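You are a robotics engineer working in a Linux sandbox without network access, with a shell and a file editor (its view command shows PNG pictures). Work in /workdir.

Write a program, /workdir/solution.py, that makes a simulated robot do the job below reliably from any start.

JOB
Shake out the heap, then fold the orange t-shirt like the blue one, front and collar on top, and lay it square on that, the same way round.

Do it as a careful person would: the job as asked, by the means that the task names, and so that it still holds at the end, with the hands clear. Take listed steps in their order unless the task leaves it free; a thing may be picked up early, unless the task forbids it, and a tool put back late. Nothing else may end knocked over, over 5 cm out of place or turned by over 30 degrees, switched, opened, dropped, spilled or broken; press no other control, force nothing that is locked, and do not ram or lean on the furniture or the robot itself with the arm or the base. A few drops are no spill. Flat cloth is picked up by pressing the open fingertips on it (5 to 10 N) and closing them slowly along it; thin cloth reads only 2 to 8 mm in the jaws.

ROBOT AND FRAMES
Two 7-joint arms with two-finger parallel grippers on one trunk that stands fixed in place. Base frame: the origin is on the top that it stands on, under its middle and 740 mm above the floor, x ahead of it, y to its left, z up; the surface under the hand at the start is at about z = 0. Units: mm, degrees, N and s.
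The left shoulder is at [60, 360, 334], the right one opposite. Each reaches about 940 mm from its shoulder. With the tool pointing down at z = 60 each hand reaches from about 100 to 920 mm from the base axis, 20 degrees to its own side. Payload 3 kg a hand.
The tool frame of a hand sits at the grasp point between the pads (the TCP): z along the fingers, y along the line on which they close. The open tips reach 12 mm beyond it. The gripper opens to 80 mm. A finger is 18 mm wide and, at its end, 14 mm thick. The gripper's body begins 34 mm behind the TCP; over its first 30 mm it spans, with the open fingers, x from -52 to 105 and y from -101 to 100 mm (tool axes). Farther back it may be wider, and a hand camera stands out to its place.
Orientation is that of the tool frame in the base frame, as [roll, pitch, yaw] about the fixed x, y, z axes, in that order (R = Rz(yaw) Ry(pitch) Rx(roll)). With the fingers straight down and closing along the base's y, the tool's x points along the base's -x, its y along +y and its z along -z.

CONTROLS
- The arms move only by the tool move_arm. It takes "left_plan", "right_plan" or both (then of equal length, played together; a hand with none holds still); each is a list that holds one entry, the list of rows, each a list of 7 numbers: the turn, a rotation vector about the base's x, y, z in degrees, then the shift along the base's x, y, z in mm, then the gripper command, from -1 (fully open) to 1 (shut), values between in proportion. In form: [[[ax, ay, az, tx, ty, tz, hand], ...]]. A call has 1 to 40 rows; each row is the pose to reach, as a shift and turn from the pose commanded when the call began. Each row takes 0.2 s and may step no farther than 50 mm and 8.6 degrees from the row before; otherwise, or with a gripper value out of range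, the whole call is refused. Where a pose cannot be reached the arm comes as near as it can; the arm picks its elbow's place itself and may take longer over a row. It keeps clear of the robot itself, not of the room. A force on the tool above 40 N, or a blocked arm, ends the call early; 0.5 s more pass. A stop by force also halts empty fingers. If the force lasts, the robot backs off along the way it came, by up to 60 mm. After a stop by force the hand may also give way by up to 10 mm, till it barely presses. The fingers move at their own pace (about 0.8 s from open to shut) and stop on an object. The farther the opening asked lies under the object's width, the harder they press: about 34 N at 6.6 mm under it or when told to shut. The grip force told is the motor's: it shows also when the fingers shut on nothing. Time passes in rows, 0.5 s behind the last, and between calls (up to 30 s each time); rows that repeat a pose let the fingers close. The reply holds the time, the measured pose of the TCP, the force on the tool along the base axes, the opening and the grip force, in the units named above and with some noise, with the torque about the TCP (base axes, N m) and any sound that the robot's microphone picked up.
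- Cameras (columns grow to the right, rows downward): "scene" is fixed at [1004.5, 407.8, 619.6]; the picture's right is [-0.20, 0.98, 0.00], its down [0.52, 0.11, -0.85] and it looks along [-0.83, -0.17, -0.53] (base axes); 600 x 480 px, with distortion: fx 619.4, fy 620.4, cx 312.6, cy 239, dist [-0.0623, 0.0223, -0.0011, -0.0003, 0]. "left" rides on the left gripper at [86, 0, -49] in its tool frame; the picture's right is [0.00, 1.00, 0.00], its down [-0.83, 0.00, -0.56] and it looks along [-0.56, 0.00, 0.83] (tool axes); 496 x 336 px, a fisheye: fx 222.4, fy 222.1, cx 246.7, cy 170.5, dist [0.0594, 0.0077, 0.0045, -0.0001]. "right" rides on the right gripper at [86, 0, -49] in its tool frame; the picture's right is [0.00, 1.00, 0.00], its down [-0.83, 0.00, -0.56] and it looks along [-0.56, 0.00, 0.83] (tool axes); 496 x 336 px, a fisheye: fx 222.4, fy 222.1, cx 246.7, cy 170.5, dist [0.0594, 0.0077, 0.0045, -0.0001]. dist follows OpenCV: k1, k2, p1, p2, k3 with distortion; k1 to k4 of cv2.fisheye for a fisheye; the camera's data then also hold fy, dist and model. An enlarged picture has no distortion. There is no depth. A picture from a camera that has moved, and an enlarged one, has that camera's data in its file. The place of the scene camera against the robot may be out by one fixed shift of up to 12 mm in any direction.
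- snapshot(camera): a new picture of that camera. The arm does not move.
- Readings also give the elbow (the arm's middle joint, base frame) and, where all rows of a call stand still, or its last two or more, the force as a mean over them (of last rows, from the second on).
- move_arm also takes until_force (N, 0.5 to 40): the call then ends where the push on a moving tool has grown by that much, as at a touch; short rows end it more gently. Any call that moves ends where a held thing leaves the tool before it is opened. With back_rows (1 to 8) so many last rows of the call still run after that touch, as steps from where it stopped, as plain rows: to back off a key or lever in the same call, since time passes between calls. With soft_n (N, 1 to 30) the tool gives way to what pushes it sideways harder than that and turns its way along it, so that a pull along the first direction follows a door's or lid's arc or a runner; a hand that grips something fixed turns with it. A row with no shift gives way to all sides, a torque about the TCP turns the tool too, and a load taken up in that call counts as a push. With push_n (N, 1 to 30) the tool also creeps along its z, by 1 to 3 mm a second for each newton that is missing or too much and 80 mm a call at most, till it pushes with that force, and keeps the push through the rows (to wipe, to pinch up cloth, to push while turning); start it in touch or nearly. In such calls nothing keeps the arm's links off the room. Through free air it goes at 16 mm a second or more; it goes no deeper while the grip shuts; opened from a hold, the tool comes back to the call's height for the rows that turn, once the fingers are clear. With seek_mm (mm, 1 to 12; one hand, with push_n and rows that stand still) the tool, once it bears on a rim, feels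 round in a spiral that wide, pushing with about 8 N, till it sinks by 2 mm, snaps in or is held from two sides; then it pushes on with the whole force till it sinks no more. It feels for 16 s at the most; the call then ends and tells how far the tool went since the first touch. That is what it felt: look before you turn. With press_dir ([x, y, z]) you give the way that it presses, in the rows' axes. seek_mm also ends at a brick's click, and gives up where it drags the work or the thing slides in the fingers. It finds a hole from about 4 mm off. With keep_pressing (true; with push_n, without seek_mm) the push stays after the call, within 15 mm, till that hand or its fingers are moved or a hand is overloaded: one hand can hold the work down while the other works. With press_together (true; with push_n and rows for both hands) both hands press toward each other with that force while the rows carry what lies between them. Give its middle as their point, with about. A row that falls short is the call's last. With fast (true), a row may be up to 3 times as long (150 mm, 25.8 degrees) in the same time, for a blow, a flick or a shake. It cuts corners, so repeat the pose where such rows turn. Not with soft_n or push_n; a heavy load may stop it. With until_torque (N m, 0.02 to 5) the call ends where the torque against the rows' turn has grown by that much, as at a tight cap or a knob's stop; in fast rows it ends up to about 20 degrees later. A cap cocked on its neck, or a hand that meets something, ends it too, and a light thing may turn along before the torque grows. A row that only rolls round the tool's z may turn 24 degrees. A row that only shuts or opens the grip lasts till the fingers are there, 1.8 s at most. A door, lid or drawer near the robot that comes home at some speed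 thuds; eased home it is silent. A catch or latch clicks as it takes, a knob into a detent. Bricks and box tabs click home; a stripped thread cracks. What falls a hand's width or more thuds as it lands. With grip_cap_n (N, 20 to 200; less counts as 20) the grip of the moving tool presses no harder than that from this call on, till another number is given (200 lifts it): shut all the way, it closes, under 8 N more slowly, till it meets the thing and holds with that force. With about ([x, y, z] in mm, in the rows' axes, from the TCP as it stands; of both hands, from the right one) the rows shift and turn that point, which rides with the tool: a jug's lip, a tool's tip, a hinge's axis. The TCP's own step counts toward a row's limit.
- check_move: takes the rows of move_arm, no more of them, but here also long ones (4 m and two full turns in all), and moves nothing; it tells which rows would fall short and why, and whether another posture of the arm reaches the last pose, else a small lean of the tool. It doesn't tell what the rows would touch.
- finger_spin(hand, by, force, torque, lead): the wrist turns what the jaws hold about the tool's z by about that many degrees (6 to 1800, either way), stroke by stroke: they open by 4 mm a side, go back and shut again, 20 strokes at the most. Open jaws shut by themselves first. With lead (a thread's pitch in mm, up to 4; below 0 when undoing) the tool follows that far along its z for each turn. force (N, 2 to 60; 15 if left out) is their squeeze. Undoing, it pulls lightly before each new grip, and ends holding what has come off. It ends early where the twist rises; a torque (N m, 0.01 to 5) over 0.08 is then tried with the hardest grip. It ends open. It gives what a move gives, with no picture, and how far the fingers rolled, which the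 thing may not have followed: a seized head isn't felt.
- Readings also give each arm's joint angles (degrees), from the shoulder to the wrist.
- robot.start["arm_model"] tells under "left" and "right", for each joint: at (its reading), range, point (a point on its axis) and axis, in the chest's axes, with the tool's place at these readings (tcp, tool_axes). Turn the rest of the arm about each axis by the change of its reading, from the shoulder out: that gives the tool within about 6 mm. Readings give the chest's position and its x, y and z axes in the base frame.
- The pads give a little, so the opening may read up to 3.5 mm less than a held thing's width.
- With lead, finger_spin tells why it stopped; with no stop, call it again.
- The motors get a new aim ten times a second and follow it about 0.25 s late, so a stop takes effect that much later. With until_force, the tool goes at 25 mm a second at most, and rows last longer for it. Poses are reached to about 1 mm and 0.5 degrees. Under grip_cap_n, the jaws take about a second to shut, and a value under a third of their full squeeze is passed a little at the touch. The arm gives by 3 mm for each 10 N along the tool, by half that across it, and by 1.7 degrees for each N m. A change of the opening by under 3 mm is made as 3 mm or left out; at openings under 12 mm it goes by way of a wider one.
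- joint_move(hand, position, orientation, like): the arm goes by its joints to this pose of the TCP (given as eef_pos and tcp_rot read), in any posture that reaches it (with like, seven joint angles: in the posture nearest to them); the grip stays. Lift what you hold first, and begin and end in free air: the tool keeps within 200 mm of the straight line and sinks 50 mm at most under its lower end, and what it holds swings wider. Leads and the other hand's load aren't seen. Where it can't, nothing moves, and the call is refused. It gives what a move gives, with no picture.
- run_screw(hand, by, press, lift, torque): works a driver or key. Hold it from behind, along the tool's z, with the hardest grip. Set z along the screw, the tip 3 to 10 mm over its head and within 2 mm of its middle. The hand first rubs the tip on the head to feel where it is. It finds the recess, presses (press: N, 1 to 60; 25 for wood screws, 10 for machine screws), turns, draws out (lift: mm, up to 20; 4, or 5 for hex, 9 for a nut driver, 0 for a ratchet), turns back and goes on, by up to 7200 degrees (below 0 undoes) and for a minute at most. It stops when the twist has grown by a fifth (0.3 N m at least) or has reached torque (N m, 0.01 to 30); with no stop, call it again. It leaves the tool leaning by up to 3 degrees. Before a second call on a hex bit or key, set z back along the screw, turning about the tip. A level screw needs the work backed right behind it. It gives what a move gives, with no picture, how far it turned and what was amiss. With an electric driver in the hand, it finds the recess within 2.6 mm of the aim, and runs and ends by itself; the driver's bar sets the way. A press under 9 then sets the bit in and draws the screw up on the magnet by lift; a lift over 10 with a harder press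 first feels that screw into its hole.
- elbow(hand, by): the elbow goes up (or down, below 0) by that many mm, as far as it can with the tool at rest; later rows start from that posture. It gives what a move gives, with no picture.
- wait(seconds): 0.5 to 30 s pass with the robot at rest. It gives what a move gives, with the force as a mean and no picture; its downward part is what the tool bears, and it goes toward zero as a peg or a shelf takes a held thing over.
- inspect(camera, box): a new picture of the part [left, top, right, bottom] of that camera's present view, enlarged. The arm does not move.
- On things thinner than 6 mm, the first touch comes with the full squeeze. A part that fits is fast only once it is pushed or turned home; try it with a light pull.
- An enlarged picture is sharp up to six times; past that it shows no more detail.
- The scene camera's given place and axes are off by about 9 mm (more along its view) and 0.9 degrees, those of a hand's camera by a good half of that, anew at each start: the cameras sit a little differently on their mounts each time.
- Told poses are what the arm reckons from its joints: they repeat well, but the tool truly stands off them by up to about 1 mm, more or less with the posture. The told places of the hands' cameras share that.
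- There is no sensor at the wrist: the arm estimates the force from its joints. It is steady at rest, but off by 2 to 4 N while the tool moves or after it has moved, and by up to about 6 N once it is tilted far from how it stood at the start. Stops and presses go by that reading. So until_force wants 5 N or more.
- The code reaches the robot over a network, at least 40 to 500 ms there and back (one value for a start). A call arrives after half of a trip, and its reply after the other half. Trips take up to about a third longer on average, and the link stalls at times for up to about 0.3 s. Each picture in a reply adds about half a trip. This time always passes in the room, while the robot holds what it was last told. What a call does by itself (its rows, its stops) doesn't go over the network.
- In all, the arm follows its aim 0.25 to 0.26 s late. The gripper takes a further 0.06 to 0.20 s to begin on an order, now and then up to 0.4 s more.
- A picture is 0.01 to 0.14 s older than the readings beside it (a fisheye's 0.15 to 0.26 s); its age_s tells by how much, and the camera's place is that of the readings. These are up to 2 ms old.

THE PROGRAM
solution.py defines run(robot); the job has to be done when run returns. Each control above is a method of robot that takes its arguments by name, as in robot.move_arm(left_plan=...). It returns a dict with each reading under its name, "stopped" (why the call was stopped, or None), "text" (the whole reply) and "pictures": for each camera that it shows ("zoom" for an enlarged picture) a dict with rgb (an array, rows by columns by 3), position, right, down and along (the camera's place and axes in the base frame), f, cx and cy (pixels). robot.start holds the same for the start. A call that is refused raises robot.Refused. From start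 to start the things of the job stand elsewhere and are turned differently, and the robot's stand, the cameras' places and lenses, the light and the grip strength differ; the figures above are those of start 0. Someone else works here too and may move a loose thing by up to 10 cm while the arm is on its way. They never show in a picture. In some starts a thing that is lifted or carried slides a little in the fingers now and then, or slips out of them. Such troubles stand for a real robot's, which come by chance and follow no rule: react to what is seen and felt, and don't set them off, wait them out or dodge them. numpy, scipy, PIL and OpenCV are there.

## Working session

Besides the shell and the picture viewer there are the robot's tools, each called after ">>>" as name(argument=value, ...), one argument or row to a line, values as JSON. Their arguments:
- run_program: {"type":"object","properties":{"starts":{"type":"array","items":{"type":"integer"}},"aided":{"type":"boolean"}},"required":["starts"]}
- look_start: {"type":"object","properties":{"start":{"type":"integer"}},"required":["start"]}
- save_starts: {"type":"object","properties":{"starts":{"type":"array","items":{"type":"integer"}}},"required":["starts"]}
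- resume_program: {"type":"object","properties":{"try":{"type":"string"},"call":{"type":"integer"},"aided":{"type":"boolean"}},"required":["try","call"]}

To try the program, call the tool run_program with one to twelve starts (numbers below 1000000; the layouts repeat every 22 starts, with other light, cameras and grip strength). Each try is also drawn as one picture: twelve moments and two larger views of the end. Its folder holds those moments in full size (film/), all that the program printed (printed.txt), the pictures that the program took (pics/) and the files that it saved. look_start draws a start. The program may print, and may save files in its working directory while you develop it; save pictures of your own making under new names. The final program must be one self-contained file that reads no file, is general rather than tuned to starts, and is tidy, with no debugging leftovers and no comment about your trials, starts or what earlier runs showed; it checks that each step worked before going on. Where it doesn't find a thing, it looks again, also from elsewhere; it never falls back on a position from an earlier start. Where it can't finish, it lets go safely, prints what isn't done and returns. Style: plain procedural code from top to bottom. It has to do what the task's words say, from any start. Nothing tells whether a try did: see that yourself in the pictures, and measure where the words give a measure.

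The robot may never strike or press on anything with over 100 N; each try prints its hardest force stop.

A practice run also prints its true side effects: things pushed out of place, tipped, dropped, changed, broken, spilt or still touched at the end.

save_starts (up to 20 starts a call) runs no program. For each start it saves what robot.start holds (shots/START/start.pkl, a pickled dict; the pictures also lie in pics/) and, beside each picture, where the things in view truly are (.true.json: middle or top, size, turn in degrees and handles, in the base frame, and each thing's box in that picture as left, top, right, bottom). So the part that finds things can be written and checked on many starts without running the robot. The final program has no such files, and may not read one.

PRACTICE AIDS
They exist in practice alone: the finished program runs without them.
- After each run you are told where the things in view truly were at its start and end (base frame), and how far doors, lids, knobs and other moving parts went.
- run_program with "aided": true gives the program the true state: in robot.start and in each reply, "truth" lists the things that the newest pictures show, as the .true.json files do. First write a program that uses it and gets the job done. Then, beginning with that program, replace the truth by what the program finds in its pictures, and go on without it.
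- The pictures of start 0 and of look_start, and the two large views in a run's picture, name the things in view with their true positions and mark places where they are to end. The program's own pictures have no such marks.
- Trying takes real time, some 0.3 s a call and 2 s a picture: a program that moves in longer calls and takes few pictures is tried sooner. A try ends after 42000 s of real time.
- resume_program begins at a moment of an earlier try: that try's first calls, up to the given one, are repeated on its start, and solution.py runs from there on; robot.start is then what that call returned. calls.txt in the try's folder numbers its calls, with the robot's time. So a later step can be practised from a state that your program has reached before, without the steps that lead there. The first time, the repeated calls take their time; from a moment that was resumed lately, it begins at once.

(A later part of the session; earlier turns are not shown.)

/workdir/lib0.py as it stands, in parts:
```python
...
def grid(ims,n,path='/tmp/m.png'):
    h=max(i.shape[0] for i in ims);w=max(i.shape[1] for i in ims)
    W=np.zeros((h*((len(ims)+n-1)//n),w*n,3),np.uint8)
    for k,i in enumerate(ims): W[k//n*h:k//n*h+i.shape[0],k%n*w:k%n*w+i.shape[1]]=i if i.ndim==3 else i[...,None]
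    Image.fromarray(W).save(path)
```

```bash
cd /workdir && for d in runs/032_* runs/033_* runs/034_*; do echo "== $d"; grep -E "   hang|   shape|   folded|   true|widths" $d/log.txt | cut -c1-260 | head -8; done
```

```text
== runs/032_start296
   widths [[180, 180, 170], [171, 173, 168]] [[[-313, -147, 7], [-326, 144, 9], [-60, 159, 17], [-88, -120, 11], [-15, 3, 7], [-179, 0, 5]]]
   widths [[93, 98, 98], [96, 98, 98]] [[[-329, -78, 26], [-303, 139, 13], [-74, 6, 16], [-86, -24, 14], [-15, 1, 4], [-179, -1, 9]]]
   hang [[[71, 51, 53], [63, -64, 52], [-5, 5, 328], [-12, 20, 314], [-19, -3, 393], [7, 0, 244]]]
   folded None size 274 214
   true [[[402, -247, 12], [149, -256, 2], [267, -219, 10], [300, -177, 11], [278, -272, 2], [272, -173, 13]]] [] (581,297)@-95
== runs/032_start66
   widths [[172, 181, 168], [174, 225, 217]] [[[-296, -155, 12], [-239, 119, 9], [-61, 143, 13], [-85, -216, 2], [-8, 1, 2], [-175, -3, 5]]]
   widths [[94, 97, 100], [85, 87, 87]] [[[-269, -137, 11], [-232, 85, 26], [-75, 15, 18], [-76, -28, 23], [-8, 1, 2], [-174, 0, 9]]]
   hang [[[33, 8, 94], [77, -60, 96], [-13, -7, 352], [30, 71, 356], [-31, -8, 431], [11, -1, 285]]]
   folded None size 202 220
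   true [[[74, 14, 64], [80, -102, 43], [30, -20, 52], [24, 71, 50], [85, -9, 78], [1, -6, 53]]] [([537.0, -4.0, 30.0], 136.0)] (536,-3)@-134
   folded None size 200 217
   true [[[74, 14, 62], [78, -102, 42], [30, -20, 52], [24, 71, 50], [91, -4, 69], [1, -6, 53]]] [([537.0, -4.0, 30.0], 136.0)] (536,-3)@-134
   folded None size 202 217
== runs/032_start67
   widths [[171, 197, 216], [172, 174, 164]] [[[-319, -146, 19], [-326, 133, 15], [-91, 218, 6], [-65, -131, 16], [-10, 1, 10], [-180, 1, 5]]]
   widths [[86, 92, 92], [91, 92, 94]] [[[-307, -141, 21], [-309, 128, 19], [-97, 52, 26], [-73, 1, 21], [-6, 0, 4], [-180, 0, 9]]]
   hang [[[67, 17, 58], [29, -68, 52], [63, -40, 290], [21, 15, 287], [-22, -8, 380], [5, -7, 240]]]
   folded None size 226 258
   true [[[247, -413, 13], [284, -639, 13], [216, -561, 5], [181, -492, 5], [273, -483, 2], [180, -521, 13]]] [] (186,-553)@147
== runs/032_start68
== runs/032_start69
== runs/032_start71
== runs/032_start72
   widths [[146, 186, 185], [160, 210, 201]] [[[-300, -144, 14], [-278, 137, 12], [-74, 177, 9], [-73, -196, 1], [-10, 6, 2], [-175, 1, 6]]]
   widths [[94, 96, 97], [85, 85, 91]] [[[-278, -136, 11], [-270, 126, 8], [-79, 21, 11], [-81, -6, 31], [-10, 5, 2], [-175, 5, 9]]]
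   hang [[[67, 50, 90], [23, -52, 85], [15, -1, 358], [33, 1, 335], [-25, -9, 429], [10, -3, 278]]]
   folded None size 205 239
   true [[[97, 72, 51], [90, -83, 65], [-6, 6, 47], [2, 33, 46], [93, -13, 44], [-2, -2, 54]]] [([513.0, -7.0, 30.0], 146.0)] (514,-7)@-123
   folded None size 205 237
   true [[[98, 79, 54], [98, -93, 50], [-4, 5, 49], [6, 34, 46], [99, -9, 46], [0, -3, 52]]] [([515.0, -20.0, 30.0], 145.0)] (514,-7)@-123
== runs/032_start73
   widths [[165, 156, 145], [176, 217, 204]] [[[-205, -137, 17], [-205, 138, 15], [-50, 140, 18], [-99, -208, 12], [-20, -13, 7], [-149, -7, 9]]]
   widths [[110, 111, 112], [83, 87, 89]] [[[-201, -36, 43], [-195, 133, 5], [-62, 51, 15], [-109, -34, 16], [-21, -9, 6], [-150, 10, 12]]]
   widths [[98, 91, 85], [83, 85, 89]] [[[-200, -36, 43], [-182, 124, 4], [-63, 34, 8], [-109, -34, 15], [-20, -9, 7], [-150, 5, 13]]]
   hang [[[-8, 1, 101], [50, -55, 107], [49, -112, 324], [24, 68, 336], [-32, 13, 437], [0, -5, 284]]]
   folded None size 200 220
   true [[[55, 4, 44], [50, -105, 24], [-41, -96, 8], [21, 43, 56], [50, 14, 94], [-19, -8, 52]]] [([431.0, -2.0, 30.0], 134.0)] (431,-1)@-136
== runs/032_start75
== runs/032_start78
== runs/032_start80
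   widths [[165, 167, 141], [192, 190, 183]] [[[-264, -140, 8], [-241, 139, 14], [-30, 154, 1], [-43, -177, 2], [2, 2, 5], [-151, -3, 9]]]
   widths [[110, 99, 91], [87, 90, 90]] [[[-236, -123, 14], [-219, 127, 17], [-36, 24, 25], [-61, -11, 36], [5, 5, 6], [-148, 3, 12]]]
   widths [[90, 82, 86], [87, 92, 93]] [[[-239, -125, 14], [-218, 124, 19], [-36, 9, 13], [-62, -14, 36], [8, 2, 4], [-149, 0, 12]]]
   hang [[[-3, 23, 111], [20, -100, 95], [56, -92, 326], [31, 11, 356], [-30, -1, 418], [2, -2, 285]]]
   folded None size 206 253
   true [[[47, 22, 47], [57, -93, 24], [-32, -104, 1], [24, 6, 52], [25, -4, 64], [-18, 0, 52]]] [([491.0, -24.0, 30.0], 135.0)] (491,-25)@-135
== runs/032_start85
   widths [[182, 174, 176], [169, 225, 208]] [[[-311, -147, 18], [-288, 136, 12], [-55, 161, 25], [-83, -216, 9], [-6, -4, 3], [-175, -5, 6]]]
   widths [[107, 114, 108], [81, 85, 86]] [[[-289, -134, 34], [-269, 124, 13], [-68, 25, 20], [-70, -28, 25], [-3, -1, 2], [-173, 4, 10]]]
   widths [[87, 94, 103], [81, 85, 86]] [[[-290, -137, 30], [-269, 124, 13], [-69, 14, 15], [-71, -28, 25], [-2, -3, 2], [-174, 2, 9]]]
   hang [[[52, 29, 94], [7, -50, 89], [6, 13, 333], [21, -16, 343], [-32, -9, 436], [7, -1, 281]]]
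   folded None size 206 232
   true [[[87, 74, 65], [79, -98, 44], [4, -1, 49], [26, 5, 55], [37, -9, 63], [-8, -1, 53]]] [([527.0, -8.0, 30.0], 139.0)] (525,-6)@-132
== runs/033_start296
widths [[86, 88, 90], [85, 90, 88]] [[[-293, -133, 13], [-296, 135, 13], [-80, 13, 15], [-93, 18, 16], [-18, 5, 3], [-178, 1, 9]]]
   folded ('(306,-127)@-86', 478) size 200 183
   true [[[96, 30, 14], [92, -37, 14], [-17, 5, 25], [19, 9, 17], [78, -9, 12], [0, 2, 15]]] [] (581,296)@-94
== runs/034_start100
   widths [[161, 182, 155], [169, 161, 154]] [[[-190, -143, 8], [-196, 136, 17], [-63, 153, 20], [-54, -122, 17], [-3, 12, 4], [-151, 2, 9]]]
   widths [[98, 93, 91], [73, 76, 78]] [[[-190, -5, 44], [-175, 103, 19], [-70, 7, 17], [-59, 25, 26], [-2, 15, 5], [-148, 12, 14]]]
   widths [[98, 96, 96], [76, 76, 83]] [[[-191, -9, 45], [-178, 107, 17], [-77, 4, 15], [-65, 23, 25], [-10, 17, 5], [-151, 12, 13]]]
   hang [[[19, -6, 102], [45, -9, 87], [-22, 6, 324], [27, 87, 337], [-26, -20, 423], [-1, 0, 282]]]
== runs/034_start102
   widths [[159, 224, 209], [148, 159, 166]] [[[-277, -153, 10], [-286, 137, 9], [-75, 214, 7], [-46, -127, 3], [-8, 20, 28], [-165, 5, 7]]]
   widths [[96, 98, 96], [71, 76, 76]] [[[-245, -131, 6], [-275, 119, 27], [-110, 44, 28], [-57, -10, 29], [-8, 18, 21], [-165, 5, 11]]]
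   hang [[[-20, 7, 99], [23, -51, 64], [21, -10, 290], [33, 2, 351], [-27, -8, 443], [-4, 1, 275]]]
   folded None size 220 218
   true [[[45, 20, 46], [72, -73, 45], [-63, -27, 51], [11, 29, 55], [86, -10, 43], [-23, 6, 56]]] [([494.0, -24.0, 30.0], 136.0)] (492,-23)@-134
== runs/034_start107
   widths [[170, 168, 156], [166, 168, 165]] [[[-302, -144, 11], [-293, 141, 8], [-47, 130, 34], [-75, -134, 37], [-5, 2, 4], [-166, -2, 8]]]
   widths [[90, 93, 91], [84, 86, 85]] [[[-277, -124, 12], [-262, 122, 11], [-55, 22, 28], [-84, 16, 19], [0, 2, 7], [-165, 2, 9]]]
   hang [[[45, -25, 98], [4, -29, 66], [52, -26, 278], [-16, 2, 344], [-31, -13, 418], [5, -3, 267]]]
   folded None size 227 227
   true [[[98, 16, 46], [54, -44, 52], [-43, -30, 71], [-7, 1, 71], [76, -10, 74], [-16, 0, 60]]] [([527.0, -8.0, 30.0], 139.0)] (526,-5)@-131
== runs/034_start318
   widths [[169, 196, 198], [162, 218, 200]] [[[-306, -145, 14], [-314, 136, 7], [-76, 194, 17], [-77, -200, 6], [-6, 7, 2], [-181, 2, 5]]]
   widths [[166, 193, 198], [160, 218, 200]] [[[-306, -145, 14], [-314, 136, 7], [-76, 194, 17], [-77, -200, 6], [-6, 7, 2], [-181, 2, 5]]]
   widths [[166, 193, 198], [162, 218, 200]] [[[-306, -145, 14], [-314, 136, 7], [-76, 194, 17], [-77, -200, 6], [-6, 7, 2], [-181, 2, 5]]]
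   widths [[166, 193, 198], [160, 218, 200]] [[[-306, -145, 14], [-314, 136, 7], [-76, 194, 17], [-77, -200, 6], [-6, 7, 2], [-181, 2, 5]]]
   widths [[166, 193, 198], [160, 218, 200]] [[[-306, -145, 14], [-314, 136, 7], [-76, 194, 17], [-77, -200, 6], [-6, 7, 2], [-181, 2, 5]]]
   widths [[159, 212, 199], [148, 200, 190]] [[[-292, -143, 10], [-313, 128, 16], [-83, 207, 9], [-65, -192, 6], [1, 7, 2], [-176, 0, 5]]]
   widths [[86, 89, 89], [95, 95, 92]] [[[-286, -53, 23], [-303, 104, 34], [-78, 25, 16], [-70, -10, 23], [0, 7, 2], [-176, 1, 9]]]
   hang [[[38, 66, 27], [64, -49, 52], [-11, 5, 305], [62, 83, 264], [-37, -21, 379], [5, -10, 231]]]
== runs/034_start88
   widths [[161, 180, 169], [167, 209, 212]] [[[-316, -156, 8], [-309, 128, 15], [-64, 138, 22], [-91, -210, 1], [-3, 8, 6], [-179, -2, 5]]]
   widths [[89, 90, 94], [85, 91, 90]] [[[-315, -100, 52], [-287, 122, 18], [-68, 5, 14], [-99, -15, 18], [-3, 9, 5], [-178, -1, 9]]]
   hang [[[32, -1, 98], [6, -20, 90], [-22, 1, 362], [-7, 9, 361], [-30, -29, 421], [7, -2, 284]]]
   folded ('(-5,-4)@-2', 8) size 190 185
   true [[[82, 11, 56], [69, -12, 50], [4, 4, 76], [8, 16, 60], [79, -21, 68], [-6, 0, 56]]] [([537.0, -4.0, 30.0], 136.0)] (535,-2)@-134
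== runs/034_start89
   widths [[161, 215, 204], [164, 216, 206]] [[[-322, -149, 12], [-310, 129, 8], [-82, 209, 18], [-82, -210, 10], [-5, 2, 2], [-178, -2, 5]]]
   widths [[88, 91, 90], [78, 87, 89]] [[[-303, -137, 25], [-299, 114, 18], [-84, 43, 17], [-82, -17, 28], [-4, 4, 2], [-179, 1, 9]]]
   hang [[[56, 96, 65], [28, -42, 51], [64, 3, 307], [30, 6, 308], [-37, -19, 368], [7, 9, 247]]]
   folded None size 216 248
   true [[[141, -393, 2], [152, -574, 9], [87, -485, 5], [111, -476, 5], [180, -489, 7], [72, -484, 14]]] [] (181,-554)@147
== runs/034_start90
   widths [[161, 216, 213], [147, 210, 198]] [[[-321, -147, 4], [-328, 147, 10], [-88, 212, 1], [-81, -197, 8], [-6, 3, 2], [-182, 0, 5]]]
   widths [[81, 83, 85], [90, 90, 93]] [[[-305, -140, 8], [-304, 131, 18], [-101, 22, 19], [-92, -26, 14], [-6, 3, 2], [-183, -3, 9]]]
   hang [[[50, 20, 44], [59, -69, 41], [-7, -6, 291], [29, 28, 281], [-22, -2, 398], [3, -9, 233]]]
   folded None size 247 240
   true [[[255, -325, 13], [357, -465, 13], [217, -458, 5], [181, -408, 19], [286, -358, 6], [225, -434, 16]]] [] (313,-493)@133
== runs/034_start91
   widths [[170, 212, 213], [174, 166, 160]] [[[-157, -130, 11], [-217, 144, 10], [-92, 209, 13], [-42, -166, 6], [-45, 35, 5], [-150, 14, 8]]]
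   widths [[98, 104, 100], [87, 81, 78]] [[[-181, -15, 31], [-189, 121, 9], [-90, 33, 20], [-104, -24, 26], [-30, 34, 2], [-147, 12, 14]]]
== runs/034_start92
   widths [[165, 196, 189], [164, 223, 209]] [[[-353, -140, 16], [-295, 133, 12], [-81, 199, 14], [-79, -215, 6], [-1, -3, 6], [-178, -1, 5]]]
   widths [[161, 181, 185], [164, 225, 209]] [[[-353, -140, 16], [-295, 133, 12], [-80, 185, 12], [-79, -215, 6], [-1, -3, 6], [-178, -1, 5]]]
   widths [[161, 182, 185], [164, 225, 209]] [[[-353, -140, 16], [-295, 133, 12], [-82, 185, 13], [-79, -215, 6], [-1, -3, 6], [-178, -1, 5]]]
   widths [[150, 159, 162], [164, 225, 209]] [[[-353, -140, 16], [-295, 133, 12], [-70, 158, 15], [-79, -215, 6], [-1, -3, 6], [-178, -3, 5]]]
   widths [[123, 131, 133], [164, 223, 209]] [[[-353, -140, 16], [-295, 133, 12], [-69, 129, 14], [-79, -215, 6], [-1, -4, 4], [-178, -6, 6]]]
== runs/034_start93
   widths [[185, 184, 166], [176, 217, 188]] [[[-288, -148, 16], [-295, 135, 7], [-59, 159, 17], [-79, -206, 13], [-7, 9, 2], [-175, -1, 7]]]
   widths [[92, 94, 93], [86, 87, 88]] [[[-269, -131, 23], [-274, 122, 17], [-77, -10, 14], [-82, -20, 20], [-5, 7, 2], [-174, 0, 10]]]
   hang [[[-2, -9, 104], [22, -44, 91], [-23, 17, 348], [10, 3, 367], [-30, -8, 430], [2, -6, 283]]]
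   folded None size 212 211
   true [[[56, -10, 53], [77, -59, 46], [16, -2, 51], [38, 20, 56], [98, -5, 51], [-7, -6, 55]]] [([514.0, -12.0, 30.0], 128.0)] (514,-12)@-142
== runs/034_start95
   widths [[184, 188, 166], [162, 168, 165]] [[[-208, -151, 8], [-205, 129, 15], [-53, 170, 10], [-52, -141, 13], [-2, 14, 4], [-147, 4, 10]]]
   widths [[96, 96, 96], [80, 75, 73]] [[[-167, -130, 6], [-183, 104, 20], [-59, 10, 26], [-58, -10, 17], [-1, 15, 8], [-143, 5, 13]]]
   hang [[[72, 42, 111], [22, -36, 93], [-8, 6, 337], [2, 15, 342], [-27, -13, 433], [1, -5, 287]]]
   folded None size 221 237
   true [[[69, 73, 45], [74, -98, 12], [15, -5, 51], [4, 35, 59], [97, -20, 49], [-8, -6, 52]]] [([431.0, -2.0, 30.0], 134.0)] (430,-2)@-137
== runs/034_start97
   widths [[180, 191, 174], [199, 205, 194]] [[[-212, -129, 7], [-227, 149, 4], [-60, 162, 19], [-66, -203, 7], [-32, 15, 7], [-158, 1, 7]]]
   widths [[100, 101, 99], [79, 88, 89]] [[[-215, -54, 35], [-191, 115, 11], [-76, -6, 9], [-69, 5, 41], [-31, 14, 3], [-155, 7, 12]]]
```

```bash
cd /workdir && cat fold3.py; cat xs.py; ls runs/036_start159 runs/034_start88
```

```text
# fold3.py <try> [starts] [size]: every look from the half fold on, and the zooms
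from lib0 import *
import sys,glob,re,os
T=sys.argv[1]; S=sys.argv[2].split(',') if len(sys.argv)>2 and sys.argv[2] else None; N=int(sys.argv[3]) if len(sys.argv)>3 else 260; W=int(sys.argv[4]) if len(sys.argv)>4 else 7
ims=[]
def tile(f,tag,crop=0):
    o=np.zeros((N,N,3),'u1'); i=np.array(Image.open(f).convert('RGB'))
    if crop: i=i[crop:-crop,crop:-crop]
    k=N/max(i.shape[:2]); i=cv2.resize(i,None,fx=k,fy=k,interpolation=cv2.INTER_AREA if k<1 else cv2.INTER_CUBIC); o[:i.shape[0],:i.shape[1]]=i[:N,:N]
    return cv2.putText(o,tag,(3,14),0,.5,(255,255,0),1)
for d in sorted(glob.glob(f'runs/{T}_*')):
    s=d.split('start')[-1]
    if S and s not in S: continue
    L=[(int(a),b) for a,b in re.findall(r'^L(\d+) .*step=(\w+)',open(d+'/log.txt').read(),re.M)]; r=[]
    for n,st in L:
        if os.path.exists(f'{d}/z_{n:02d}.png'): r.append(tile(f'{d}/z_{n:02d}.png',f'{s} z{n} {st}'))
        elif st in('half','sleeve','folded','carried'): r.append(tile(f'{d}/v_{n:02d}.png',f'{s} L{n} {st}',55))
    r=r[:W]
    if r: ims+=r+[np.zeros((N,N,3),'u1')]*(-len(r)%W)
grid(ims,W)
from lib0 import *
import glob,sys
fs=sorted(glob.glob(f'runs/{sys.argv[1]}*/x_*.png')); n=int(sys.argv[2]) if len(sys.argv)>2 else 1
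ims=[cv2.putText(np.array(Image.open(f).convert('RGB')),f.split('/')[1].split('start')[1]+' '+f.split('/')[-1][2:-4],(3,14),0,.5,(255,255,0),1) for f in fs]
W=max(i.shape[1] for i in ims)*n; rows=[[]]
for i in ims:
    if sum(j.shape[1] for j in rows[-1])+i.shape[1]>W: rows.append([])
    rows[-1].append(i)
grid([np.hstack(r) for r in rows],1)
im=Image.open('/tmp/m.png'); k=min(1,1500/max(im.size)); im.resize((int(im.size[0]*k),int(im.size[1]*k)),Image.LANCZOS).save('/tmp/m.png')
runs/034_start88:
calls.txt
film
film.png
log.txt
pics
printed.txt
s_01.pkl
s_02.pkl
s_03.pkl
s_04.pkl
s_05.pkl
s_06.pkl
s_07.pkl
solution.py
v_01.png
v_02.png
v_03.png
v_04.png
v_05.png
v_06.png
v_07.png
x_01hang.png
x_02laid.png
x_03done.png
z_07.png

runs/036_start159:
calls.txt
film
film.png
log.txt
m_hang.pkl
m_lay10.pkl
m_lay11.pkl
m_peel1.pkl
pics
printed.txt
s_01.pkl
s_02.pkl
s_03.pkl
s_04.pkl
s_05.pkl
s_06.pkl
s_07.pkl
s_08.pkl
solution.py
v_01.png
v_02.png
v_03.png
v_04.png
v_05.png
v_06.png
v_07.png
v_08.png
x_01hang.png
x_02laid.png
x_03done.png
z_08.png
```

```bash
cd /workdir && cat > /tmp/v1.py <<'E'
from lib0 import *
import glob
ims=[]
for d in ['034_start88','036_start159','036_start165','036_start157']:
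    for f in sorted(glob.glob(f'runs/{d}/x_*.png'))[:4]+sorted(glob.glob(f'runs/{d}/z_*.png'))[:1]:
        if 'x_' in f and len([1 for i in ims])%4==3: continue
        i=np.array(Image.open(f).convert('RGB')); k=380/max(i.shape[:2]); i=cv2.resize(i,None,fx=k,fy=k,interpolation=cv2.INTER_CUBIC); o=np.zeros((380,380,3),'u1'); o[:i.shape[0],:i.shape[1]]=i[:380,:380]
        ims.append(cv2.putText(o,f[5:],(3,14),0,.5,(255,255,0),1))
grid(ims,4)
E
PYTHONPATH=. python3 /tmp/v1.py
```

```text
Traceback (most recent call last):
  File "/tmp/v1.py", line 1, in <module>
    from lib0 import *
  File "/workdir/lib0.py", line 1, in <module>
    import numpy as np, cv2, pickle, json
ModuleNotFoundError: No module named 'cv2'
```

View /tmp/m.png

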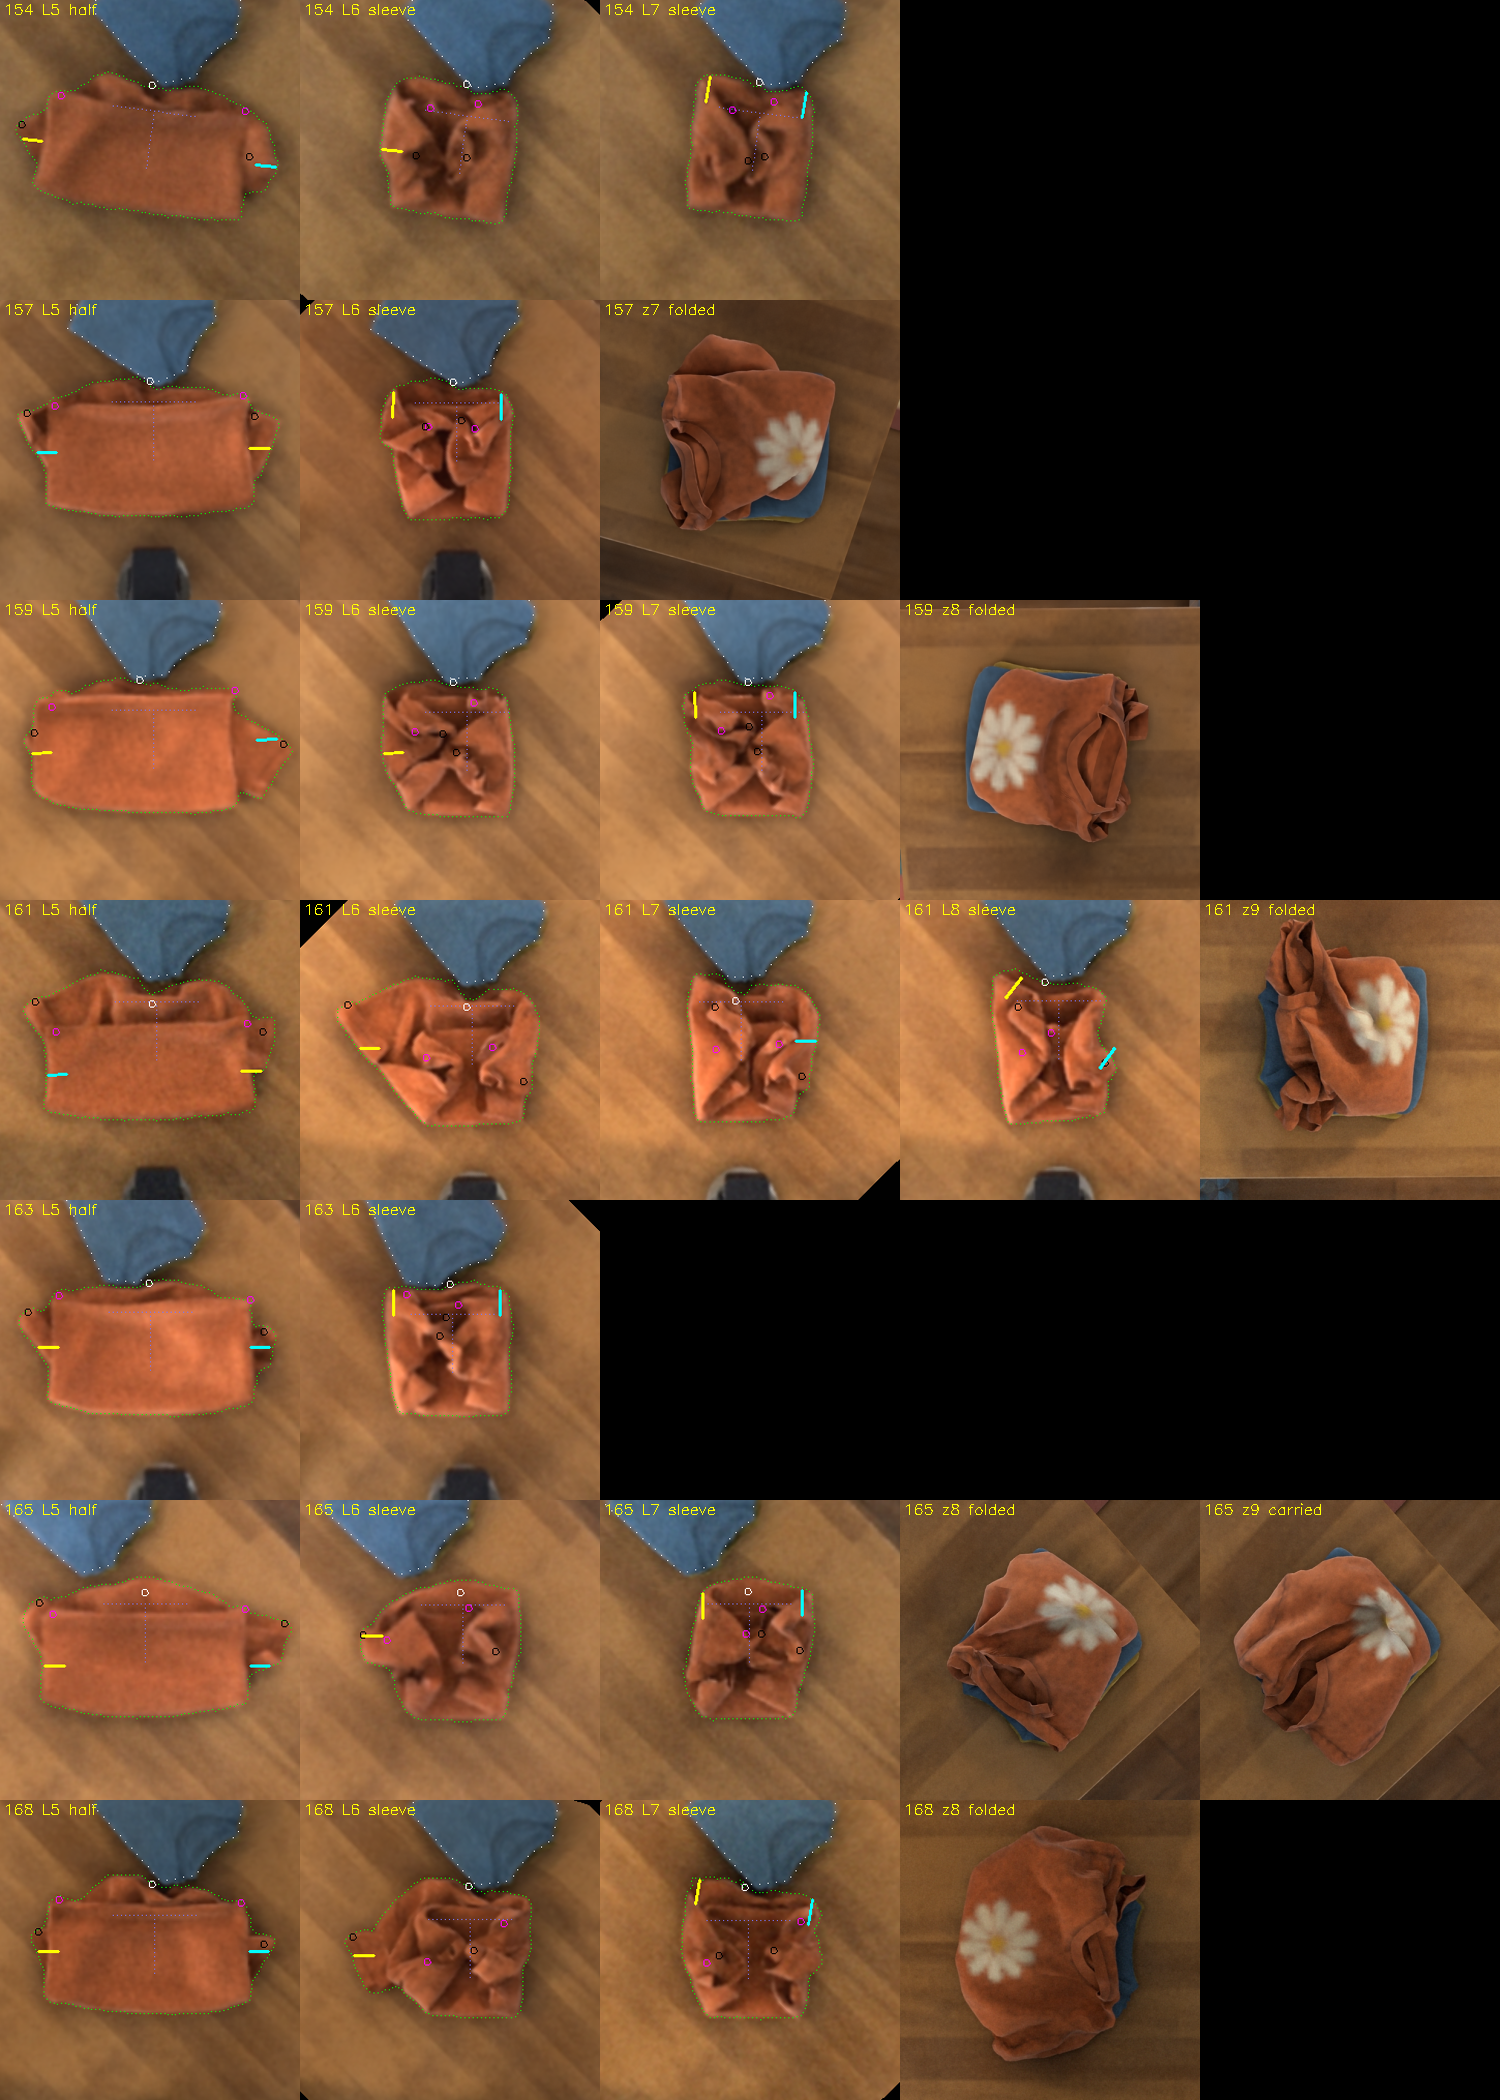

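```bash
cd /workdir && cp /tmp/v1.py v1.py && python3 v1.py
```

```text
(no output)
```

View /tmp/m.png

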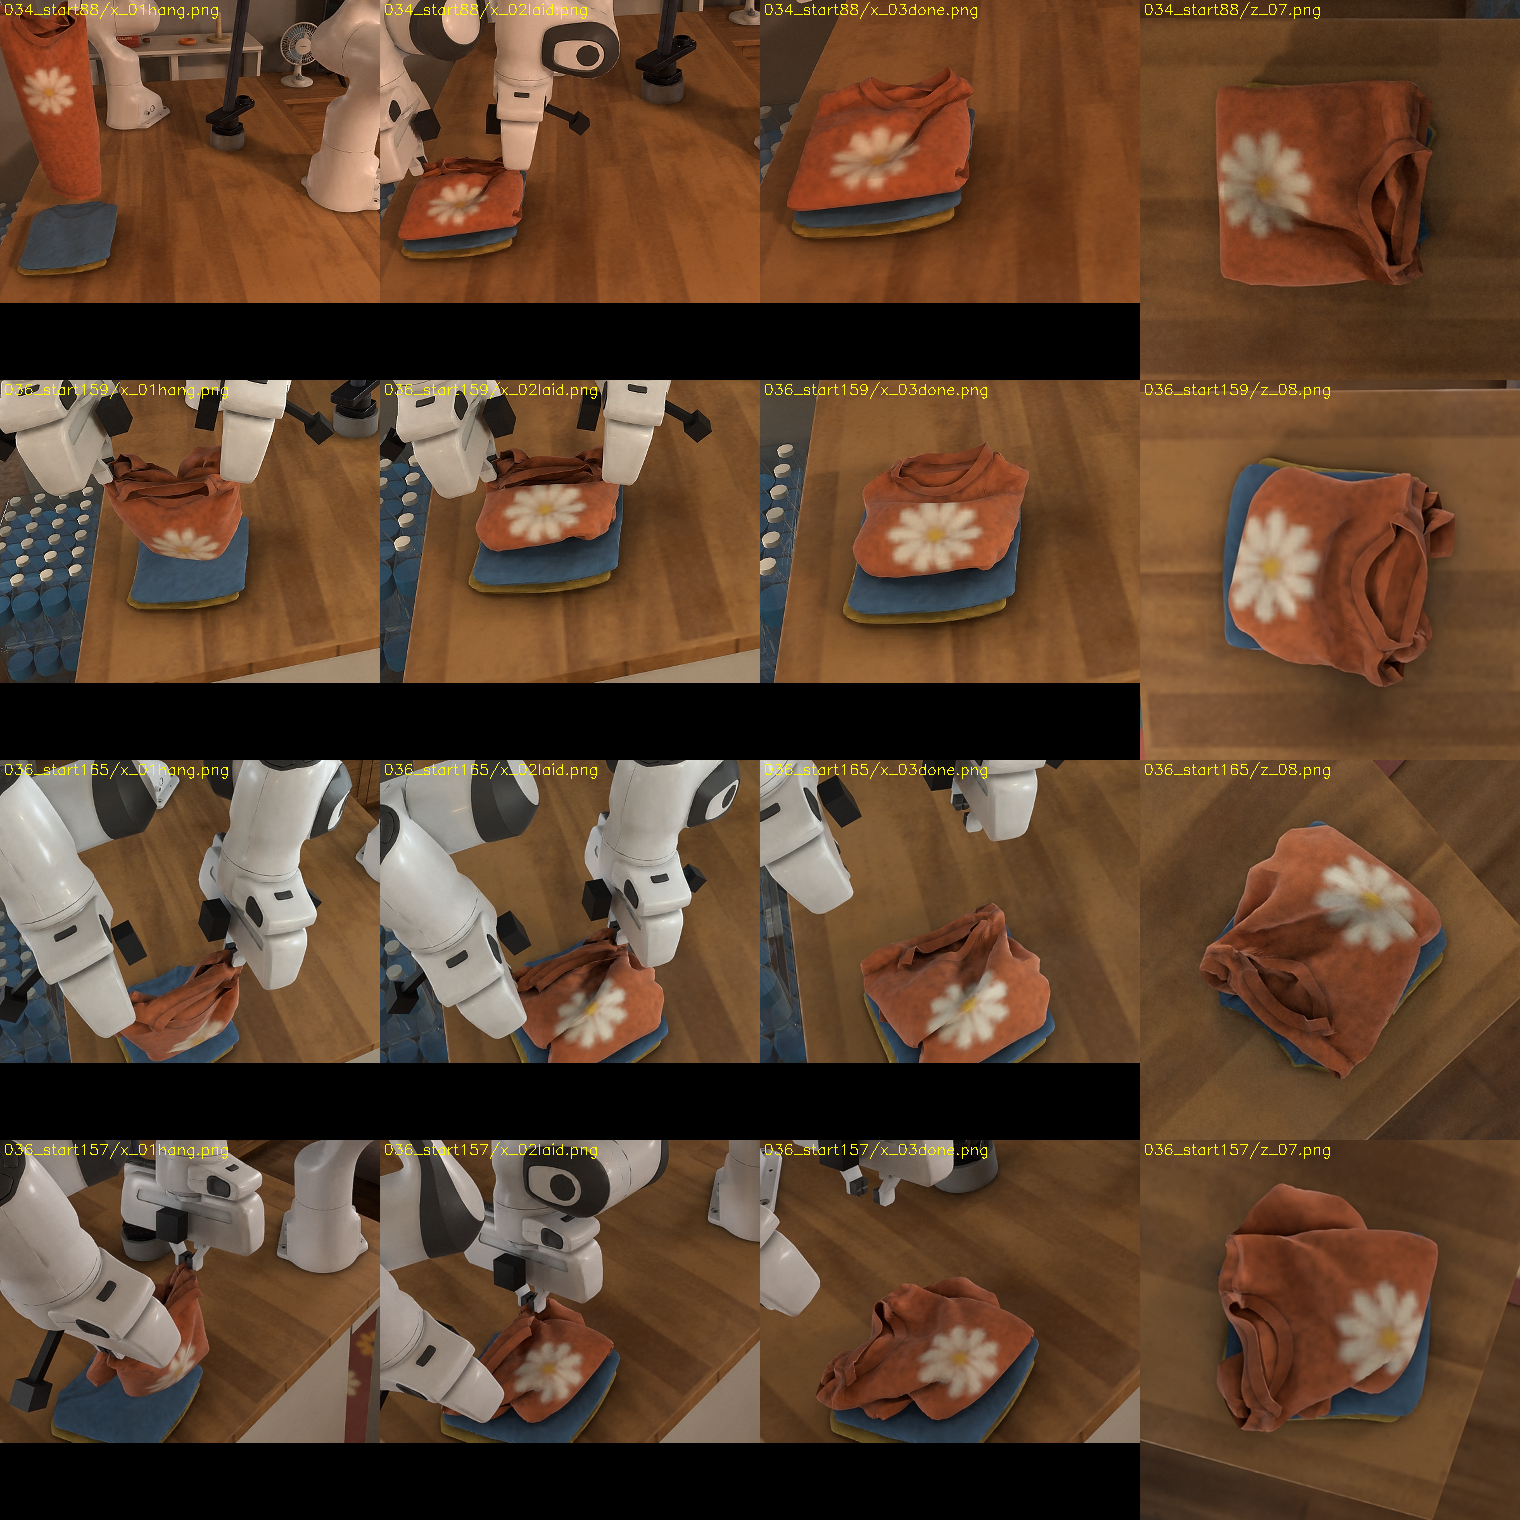

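```bash
cd /workdir && cat dev/parts_v2/6_fold.py | head -150; grep -n "def toward_trunk" -A45 dev/parts_v2/5_spread.py; grep -n "def shake_and_lay" -A28 dev/parts_v2/*.py | cut -d- -f3- | cut -c1-170; cat fold.py
```

```text
# ---------------------------------------------------------------- folding

def edge_along(shirt, frame, start, direction):
    """How far the cloth reaches from a point of the frame in this direction."""
    steps = np.arange(0, 260.0)
    on_cloth = value_at(shirt["mask"], place(frame, start + direction * steps))
    return steps[on_cloth.argmin()]


def widths(shirt, frame):
    """How far the cloth reaches to the left and to the right, at three places along the sleeves."""
    return np.array([[edge_along(shirt, frame, t, 1j * side) for t in (-60, -90, -120)] for side in (1, -1)])


def top_of(shirt, lay):
    """The frame of a shirt that was laid by its hem, and whether it lies ready to be folded."""
    model = pattern(TOP + [-165 + 170j, -175 + 145j, -260 + 145j])
    model = part_of(model, (model[0].real > -58) | (model[0].real < -180))
    _, frame = best_fit(shirt, model, lay[1] * heading(np.arange(-8, 9, 2)))
    shoulders = matched(shirt["edge"], model, frame)[model[0].real > -58].mean()
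    return frame, shoulders > 0.6 and widths(shirt, frame)[:, 1:].min() > 125 and not face_up(shirt, place(frame, -145))


def fold_sleeve(shirt, frame, side):
    """Pinches the sleeve's edge and turns it over onto the back; one that is folded too wide is drawn further in."""
    inward, reach = -1j * side * frame[1], widths(shirt, frame)[int(side < 0)]
    folded = reach[1] < 125
    along = -65 - 27 * reach.argmax() if folded else -86
    edge = min(edge_along(shirt, frame, along, 1j * side), 200)
    start = place(frame, along + 1j * side * (edge - 32))
    goal = place(frame, along - 4 + 1j * side * (2 * FOLD_LINE - edge - 12 if folded else 8))
    sweep = np.linspace(0, np.pi, 7)[1:]
    p = start + (goal - start) * (1 - np.cos(sweep)) / 2
    z = np.interp(sweep, [0, np.pi], [18, 30]) + min(0.55 * abs(goal - start), 60) * np.sin(sweep)
    choices = []
    for h in HANDS:
        for angle in pair_angle(inward * np.array([1j, -1j])):
            grips, way = holding([h], start, 0, angle), holding([h], p, z, angle)
            spare = min(pinch_room(grips, 28, inward), room(way).min(), 30)
            choices.append((spare - abs(angle - 90) / 50 - awkward(h, start) / 10 - abs(start - SHOULDER[h]) / 100, spare, grips, way))
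    _, spare, grips, way = max(choices, key=lambda c: c[0])
    if spare < -5:
        raise RuntimeError("a sleeve is out of reach")
    pinch(grips, 28, inward)
    go(way)
    check_hold(grips)
    let_go(grips, inward, 30, 8, 15)


def s_way(frame, base, span):
    """The hands' way that lays the hanging shirt in this frame: hem first, then the chest back over it.

    Hands that are drawn together and turned keep the sides of the hem shut as it lands.
    """
    along = np.array([52, 52, -46, -114, -142, -112, -42, 15, 48])
    z = np.array([405, 365, 295, 210, 165, 180, 160, 108, 40])
    origin, direction = np.asarray(frame[0])[..., None], np.asarray(frame[1])[..., None]
    gathered = np.array([1, 1, 1, 1, 1, 0.7, 0.3, 0, 0])
    spans = np.maximum(span + 10 - (10 + GATHER) * gathered, 124)
    ways = holding(HANDS, origin + direction * along, z + base, pair_angle(direction / 1j), spans)
    return {h: way + pose(0, 0, SIDE[h] * TWIST * gathered) for h, way in ways.items()}


def free_spot(span):
    """A frame on the bare table where the folded shirt can be laid and be fetched by one hand."""
    spot, direction, _ = spots(np.arange(200, 601, 20), np.arange(-400, 401, 20), 180 + np.arange(-45, 46, 15))
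    carrier = min(HANDS, key=lambda h: abs(scene["pile"][0] - SHOULDER[h]))
    frame = (spot, direction)
    cost = crowding(frame, [130 + 110j, -130 + 110j]) + 2 * awkward(carrier, place(frame, -60))
    cost += sum(pair_cost((spot, -direction), t + 72j) for t in (140, -110)) + abs(direction - scene["pile"][1]) * 20
    k = cheapest(cost, lambda k: room(s_way((spot[k], direction[k]), 0, span)).min(-1))
    return spot[k], direction[k]


def fold_in_half(shirt, frame):
    """Lifts the shirt by its shoulders and lays it folded on the pile, or beside it if both hands cannot get there."""
    aside = 1j * np.array([1, -1]) * (np.clip(widths(shirt, frame)[:, :2].mean(1), 82, 98) - 14)
    left, right = (place(frame, s - 60 - INSET + edge_along(shirt, frame, s - 60, 1)) for s in aside)
    span = abs(left - right)
    spot = None if room(s_way(scene["pile"], scene["pile_top"], span)).min() > 2 else free_spot(span)
    base = 0 if spot else scene["pile_top"]
    pinch(holding(HANDS, (left + right) / 2, 0, pair_angle(left - right), span), min(INSET, 28), 1j * unit(left - right))
    scene["lay"] = None, None
    lift({h: way[0] for h, way in s_way(spot or scene["pile"], base, span).items()}, 45)
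    follow_pile([corrected(p) for p in snap(HANDS)])
    target = spot or scene["pile"]
    scene["shirt"] = target[0]
    go(s_way(target, base, span))
    check_hold(HANDS)
    let_go(HANDS, target[1], 24, 53)
    scene["lay"] = "folded", None


def fold(shirt, frame):
    """Does the next fold of the shirt that lies face down in this frame. False if it no longer lends itself to that."""
    collar = pattern(TOP)
    in_place = matched(shirt["edge"], collar, frame)[abs(collar[0].imag) < 70].mean() > 0.4
    reach = widths(shirt, frame)
    too_wide = np.array([1, -1])[(reach - [0, 0, 6]).max(1) > FOLD_LINE + 10 + 5 * scene["folds"]]
    scene["folds"] += 1
    if not in_place or reach.min() < 66 or scene["folds"] > 4:
        return False
    for side in too_wide:
        fold_sleeve(shirt, frame, side)
    if too_wide.size == 0:
        fold_in_half(shirt, frame)
    return True


def folded_frame(shirt):
    """The frame of the shirt if it lies neatly folded, front up, else None."""
    if not face_up(shirt, shirt["middle"]) or not 0.7 < area(shirt["mask"]) / 32000 < 1.4:
        return None
    points = shirt["edge"][0]
    turn = heading(cv2.minAreaRect(np.c_[points.real, points.imag].astype("f4"))[2]) * 1j ** np.arange(4)
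    direction = turn[np.argmax(((shirt["middle"] - shirt["print"].mean()) / turn).real)]
    q = points / direction
    low, high = (np.percentile(q.real, k) + 1j * np.percentile(q.imag, k) for k in (2, 98))
    frame, size = ((low + high) / 2 * direction, direction), high - low
    filled = area(shirt["mask"]) / (size.real * size.imag)
    print_at = local(frame, shirt["print"].mean())
    neat = abs(size.real - 194) < 25 and abs(size.imag - 174) < 25 and filled > 0.85 and abs(print_at.imag) < 22
    return frame if neat else None


def off_target(frame):
    """How far the folded shirt's corners are from where they belong."""
    corners = np.array([95 + 84j, 95 - 84j, -95 + 84j, -95 - 84j])
    miss = local(scene["pile"], place(frame, corners)) - corners
    return max(abs(miss.real).max(), abs(miss.imag).max())


def carry(shirt, frame):
    """Takes the folded shirt by the middle of its fold and lays it on the pile, collar end first."""
    start = place(frame, 46 - edge_along(shirt, frame, 0, -1))
    goal, direction = scene["pile"]
    p = np.r_[start + frame[1] * np.array([16, 76, 76]), goal + direction * np.array([95, 85, 10, -52])]
    z = np.r_[height(start) + np.array([90, 200, 240]), scene["pile_top"] + np.array([225, 160, 95, 27])]
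    choices = []
    for h in HANDS:
        for first in pair_angle(frame[1] * np.array([1j, -1j])):
            for full_turn in (-360, 0, 360):
                turn = np.angle(direction / frame[1], deg=True) + full_turn
                grips = holding([h], start, 0, first)
                way = holding([h], p, z, first + turn * np.array([0, 0, 0, 1, 1, 1, 1]))
                spare = min(pinch_room(grips, 44, frame[1]), room(way).min(), 30)
                choices.append((spare - abs(turn) / 50, grips, way))
    spare, grips, way = max(choices, key=lambda c: c[0])
    if spare < -8:
        raise RuntimeError("the pile is out of reach")
39:def toward_trunk(longest):
40-    """Candidates for a lay with both hands that ends before the trunk: frames, lengths and the cost of the hands' place."""
41-    end, away, laid = spots(np.arange(110, 291, 15), np.arange(-90, 91, 15), np.arange(-45, 46, 7.5), np.arange(longest, 99, -10))
42-    return (end + away * laid, away), laid, longest - laid + 0.15 * pair_cost((end, away), 130j)
43-
44-
45-def lay_by_tips(span, keeper=None, changes=2):
46-    """Lays out what hangs below the two held tips; below both sleeves that is the hem.
47-
48-    The keeper holds on while the other hand looks for a better tip and changes over to it.
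49-    """
50-    frame, laid, cost = toward_trunk(190)
51-    cost += crowding(frame, [12 + 150j, -90 + 170j, -190 + 170j]) + pair_cost(frame, -30 + 128j)
52-    lay = shake_and_lay(HANDS, frame, laid, cost, TIPS_DROP, (span, min(span, 260)))
53-    if keeper:
54-        free = OTHER[keeper]
55-        set_down([free])
56-        shirt = glance(place(lay, -70 + 70j * SIDE[free]))
57-        if shirt and not flat_hem(shirt, lay):
58-            top = free_sleeve(shirt, lay)
59-            if top and top[1] == SIDE[free] and sleeve(shirt, *top)[0] == free and abs(top[0][1] - lay[1]) > 0.27:
60-                take([free], *sleeve(shirt, *top)[1])
61-                return lay_by_tips(TIPS_SPAN)
62-            if not top and changes:
63-                take([free], *just_inside(shirt, outermost(shirt, lay, -40 + 40j * SIDE[free], 1, 150)))
64-                return lay_by_tips(250, free, changes - 1)
65-    set_down(shut_hands())
66-    scene["lay"] = "by two tips", lay
67-
68-
69-def lay_by_hem(grips, inward):
70-    """Takes the hem's corners and lays the shirt out with its collar away from the robot."""
71-    pinch(grips, 30, inward)
72-    frame, laid, cost = toward_trunk(HEM_DROP - 6)
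73-    cost += crowding(frame, [25, 32 + 76j, -30 + 195j, -90 + 230j, -170 + 195j, -250 + 145j]) + pair_cost(frame, -40 + 72j)
74-    cost += sum(np.minimum(*(awkward(h, place(frame, -102 + s)) for h in HANDS)) for s in (160j, -160j)) + 3 * over(180 - laid)
75-    lay = shake_and_lay(HANDS, frame, laid, cost, HEM_DROP, (HEM_SPAN, HEM_SPAN))
76-    set_down(HANDS)
77-    scene["lay"] = "by the hem", lay
78-
79-
80-def take(hands, spot, inward):
81-    """Pinches this spot across the inward direction with the first of these hands that has room; gives that hand."""
82-    angles = 90 + np.arange(-120, 121, 15)
83-    for h in hands:
84-        grips = holding([h], spot, 0, angles)
dev/parts_v2/5_spread.py:3:def shake_and_lay(hands, frame, laid, cost, drop, spans):
    """Lifts the held shirt, shakes it and lays its free end out flat; the hands keep their hold.

    The cheapest of the candidates is taken: frame is where the free end comes to lie, pointing away
    from the hands, and laid is the length that is laid. Gives the frame that was taken.
    """
    def way(k):
        away, far = frame[1][k, None], laid[k, None]
        back = np.array([-20, -20, 5, 0, 0, 0]) + far * np.array([0, 0, 0, 0.5, 1, 1])
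        z = np.minimum(drop - back + [95, 50, 0, 0, 0, 0], [np.inf] * 5 + [45])
        span = spans[0] + (spans[1] - spans[0]) * np.array([0, 0, 0, 0.5, 1, 1])
        angle = pair_angle(away * (1j if len(hands) == 2 else -SIDE[hands[0]]))
        return holding(hands, frame[0][k, None] - away * back, z, angle, span)

    k = cheapest(cost, lambda k: room(way(k), PARK).min(-1))
    ways = way(k)
    scene["lay"] = None, None
    lift({h: p[0] for h, p in ways.items()}, 90)
    flicks = np.array([-1, 1, -1, 1, -1, 1, 0, 0, 0, 0, 0])
    go({h: p[0] + pose(45 * frame[1][k] * flicks, 45 * flicks, 0) for h, p in ways.items()}, 135)
    go({h: p[1:-1] for h, p in ways.items()})
    scene["shirt"] = frame[0][k] - frame[1][k] * min(laid[k], 280) / 2
    check_hold(hands)
    return frame[0][k], frame[1][k]


def lay_in_line(h):
    """Lays the shirt that hangs from this hand in a line, with its lowest tip toward the other hand."""
    end, away, laid = spots(np.arange(160, 401, 20), SIDE[h] * np.arange(20, 261, 20),
# fold.py <try> [starts] : per start: hem lay, after sleeves, hang, laid, done(z zoom)
from lib0 import *
import sys,glob,re,os
T=sys.argv[1]; S=sys.argv[2].split(',') if len(sys.argv)>2 and sys.argv[2] else None; N=int(sys.argv[3]) if len(sys.argv)>3 else 270
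ims=[]
def tile(f,tag,crop=0):
    o=np.zeros((N,N,3),'u1')
    if f and os.path.exists(f):
        i=np.array(Image.open(f).convert('RGB'))
        if crop: i=i[crop:-crop,crop:-crop]
        k=N/max(i.shape[:2]); i=cv2.resize(i,None,fx=k,fy=k,interpolation=cv2.INTER_AREA if k<1 else cv2.INTER_CUBIC); o[:i.shape[0],:i.shape[1]]=i[:N,:N]
    ims.append(cv2.putText(o,tag,(3,14),0,.5,(255,255,0),1))
for d in sorted(glob.glob(f'runs/{T}_*')):
    s=d.split('start')[-1]
    if S and s not in S: continue
    L=[(int(a),b) for a,b in re.findall(r'^L(\d+) .*step=(\w+)',open(d+'/log.txt').read(),re.M)]
    for j,(n,st) in enumerate(L):
        if st=='folded' and L[j-1][1]!='folded':
            h=max(m for m,t in L[:j] if t=='hem') if any(t=='hem' for m,t in L[:j]) else 1
            k=sum(1 for i in range(j) if L[i][1]=='folded' and L[i-1][1]!='folded')
            tile(f'{d}/v_{h:02d}.png',f'{s} L{h}',40); tile(f'{d}/v_{n-1:02d}.png',f'L{n-1}',40)
            for w in ('hang','laid'):
                x=sorted(glob.glob(f'{d}/x_*{w}.png')); tile(x[k] if len(x)>k else None,w)
            tile(f'{d}/z_{n:02d}.png',f'L{n}')
grid(ims,5)
```

```bash
cd /workdir && cat > v1.py <<'E'
from lib0 import *
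import glob,re,sys
ims=[];N=330
for d in ['034_start88','034_start93','034_start107','034_start102','034_start95','034_start100','034_start97','034_start91','032_start73','034_start90']:
    L=[(int(a),b) for a,b in re.findall(r'^L(\d+) .*step=(\w+)',open(f'runs/{d}/log.txt').read(),re.M)]
    k=max(i for i,(n,s) in enumerate(L) if s=='hem' and i+1<len(L) and L[i+1][1].startswith('sleeve'))
    for n,s in L[k:k+2]:
        i=np.array(Image.open(f'runs/{d}/v_{n:02d}.png').convert('RGB')); i=cv2.resize(i,(N+40,N+40),interpolation=cv2.INTER_AREA)
        ims.append(cv2.putText(i,f'{d[9:]} L{int(d[9:])%22} {s}',(3,14),0,.5,(255,255,0),1))
grid(ims,4)
E
python3 v1.py
```

```text
(no output)
```

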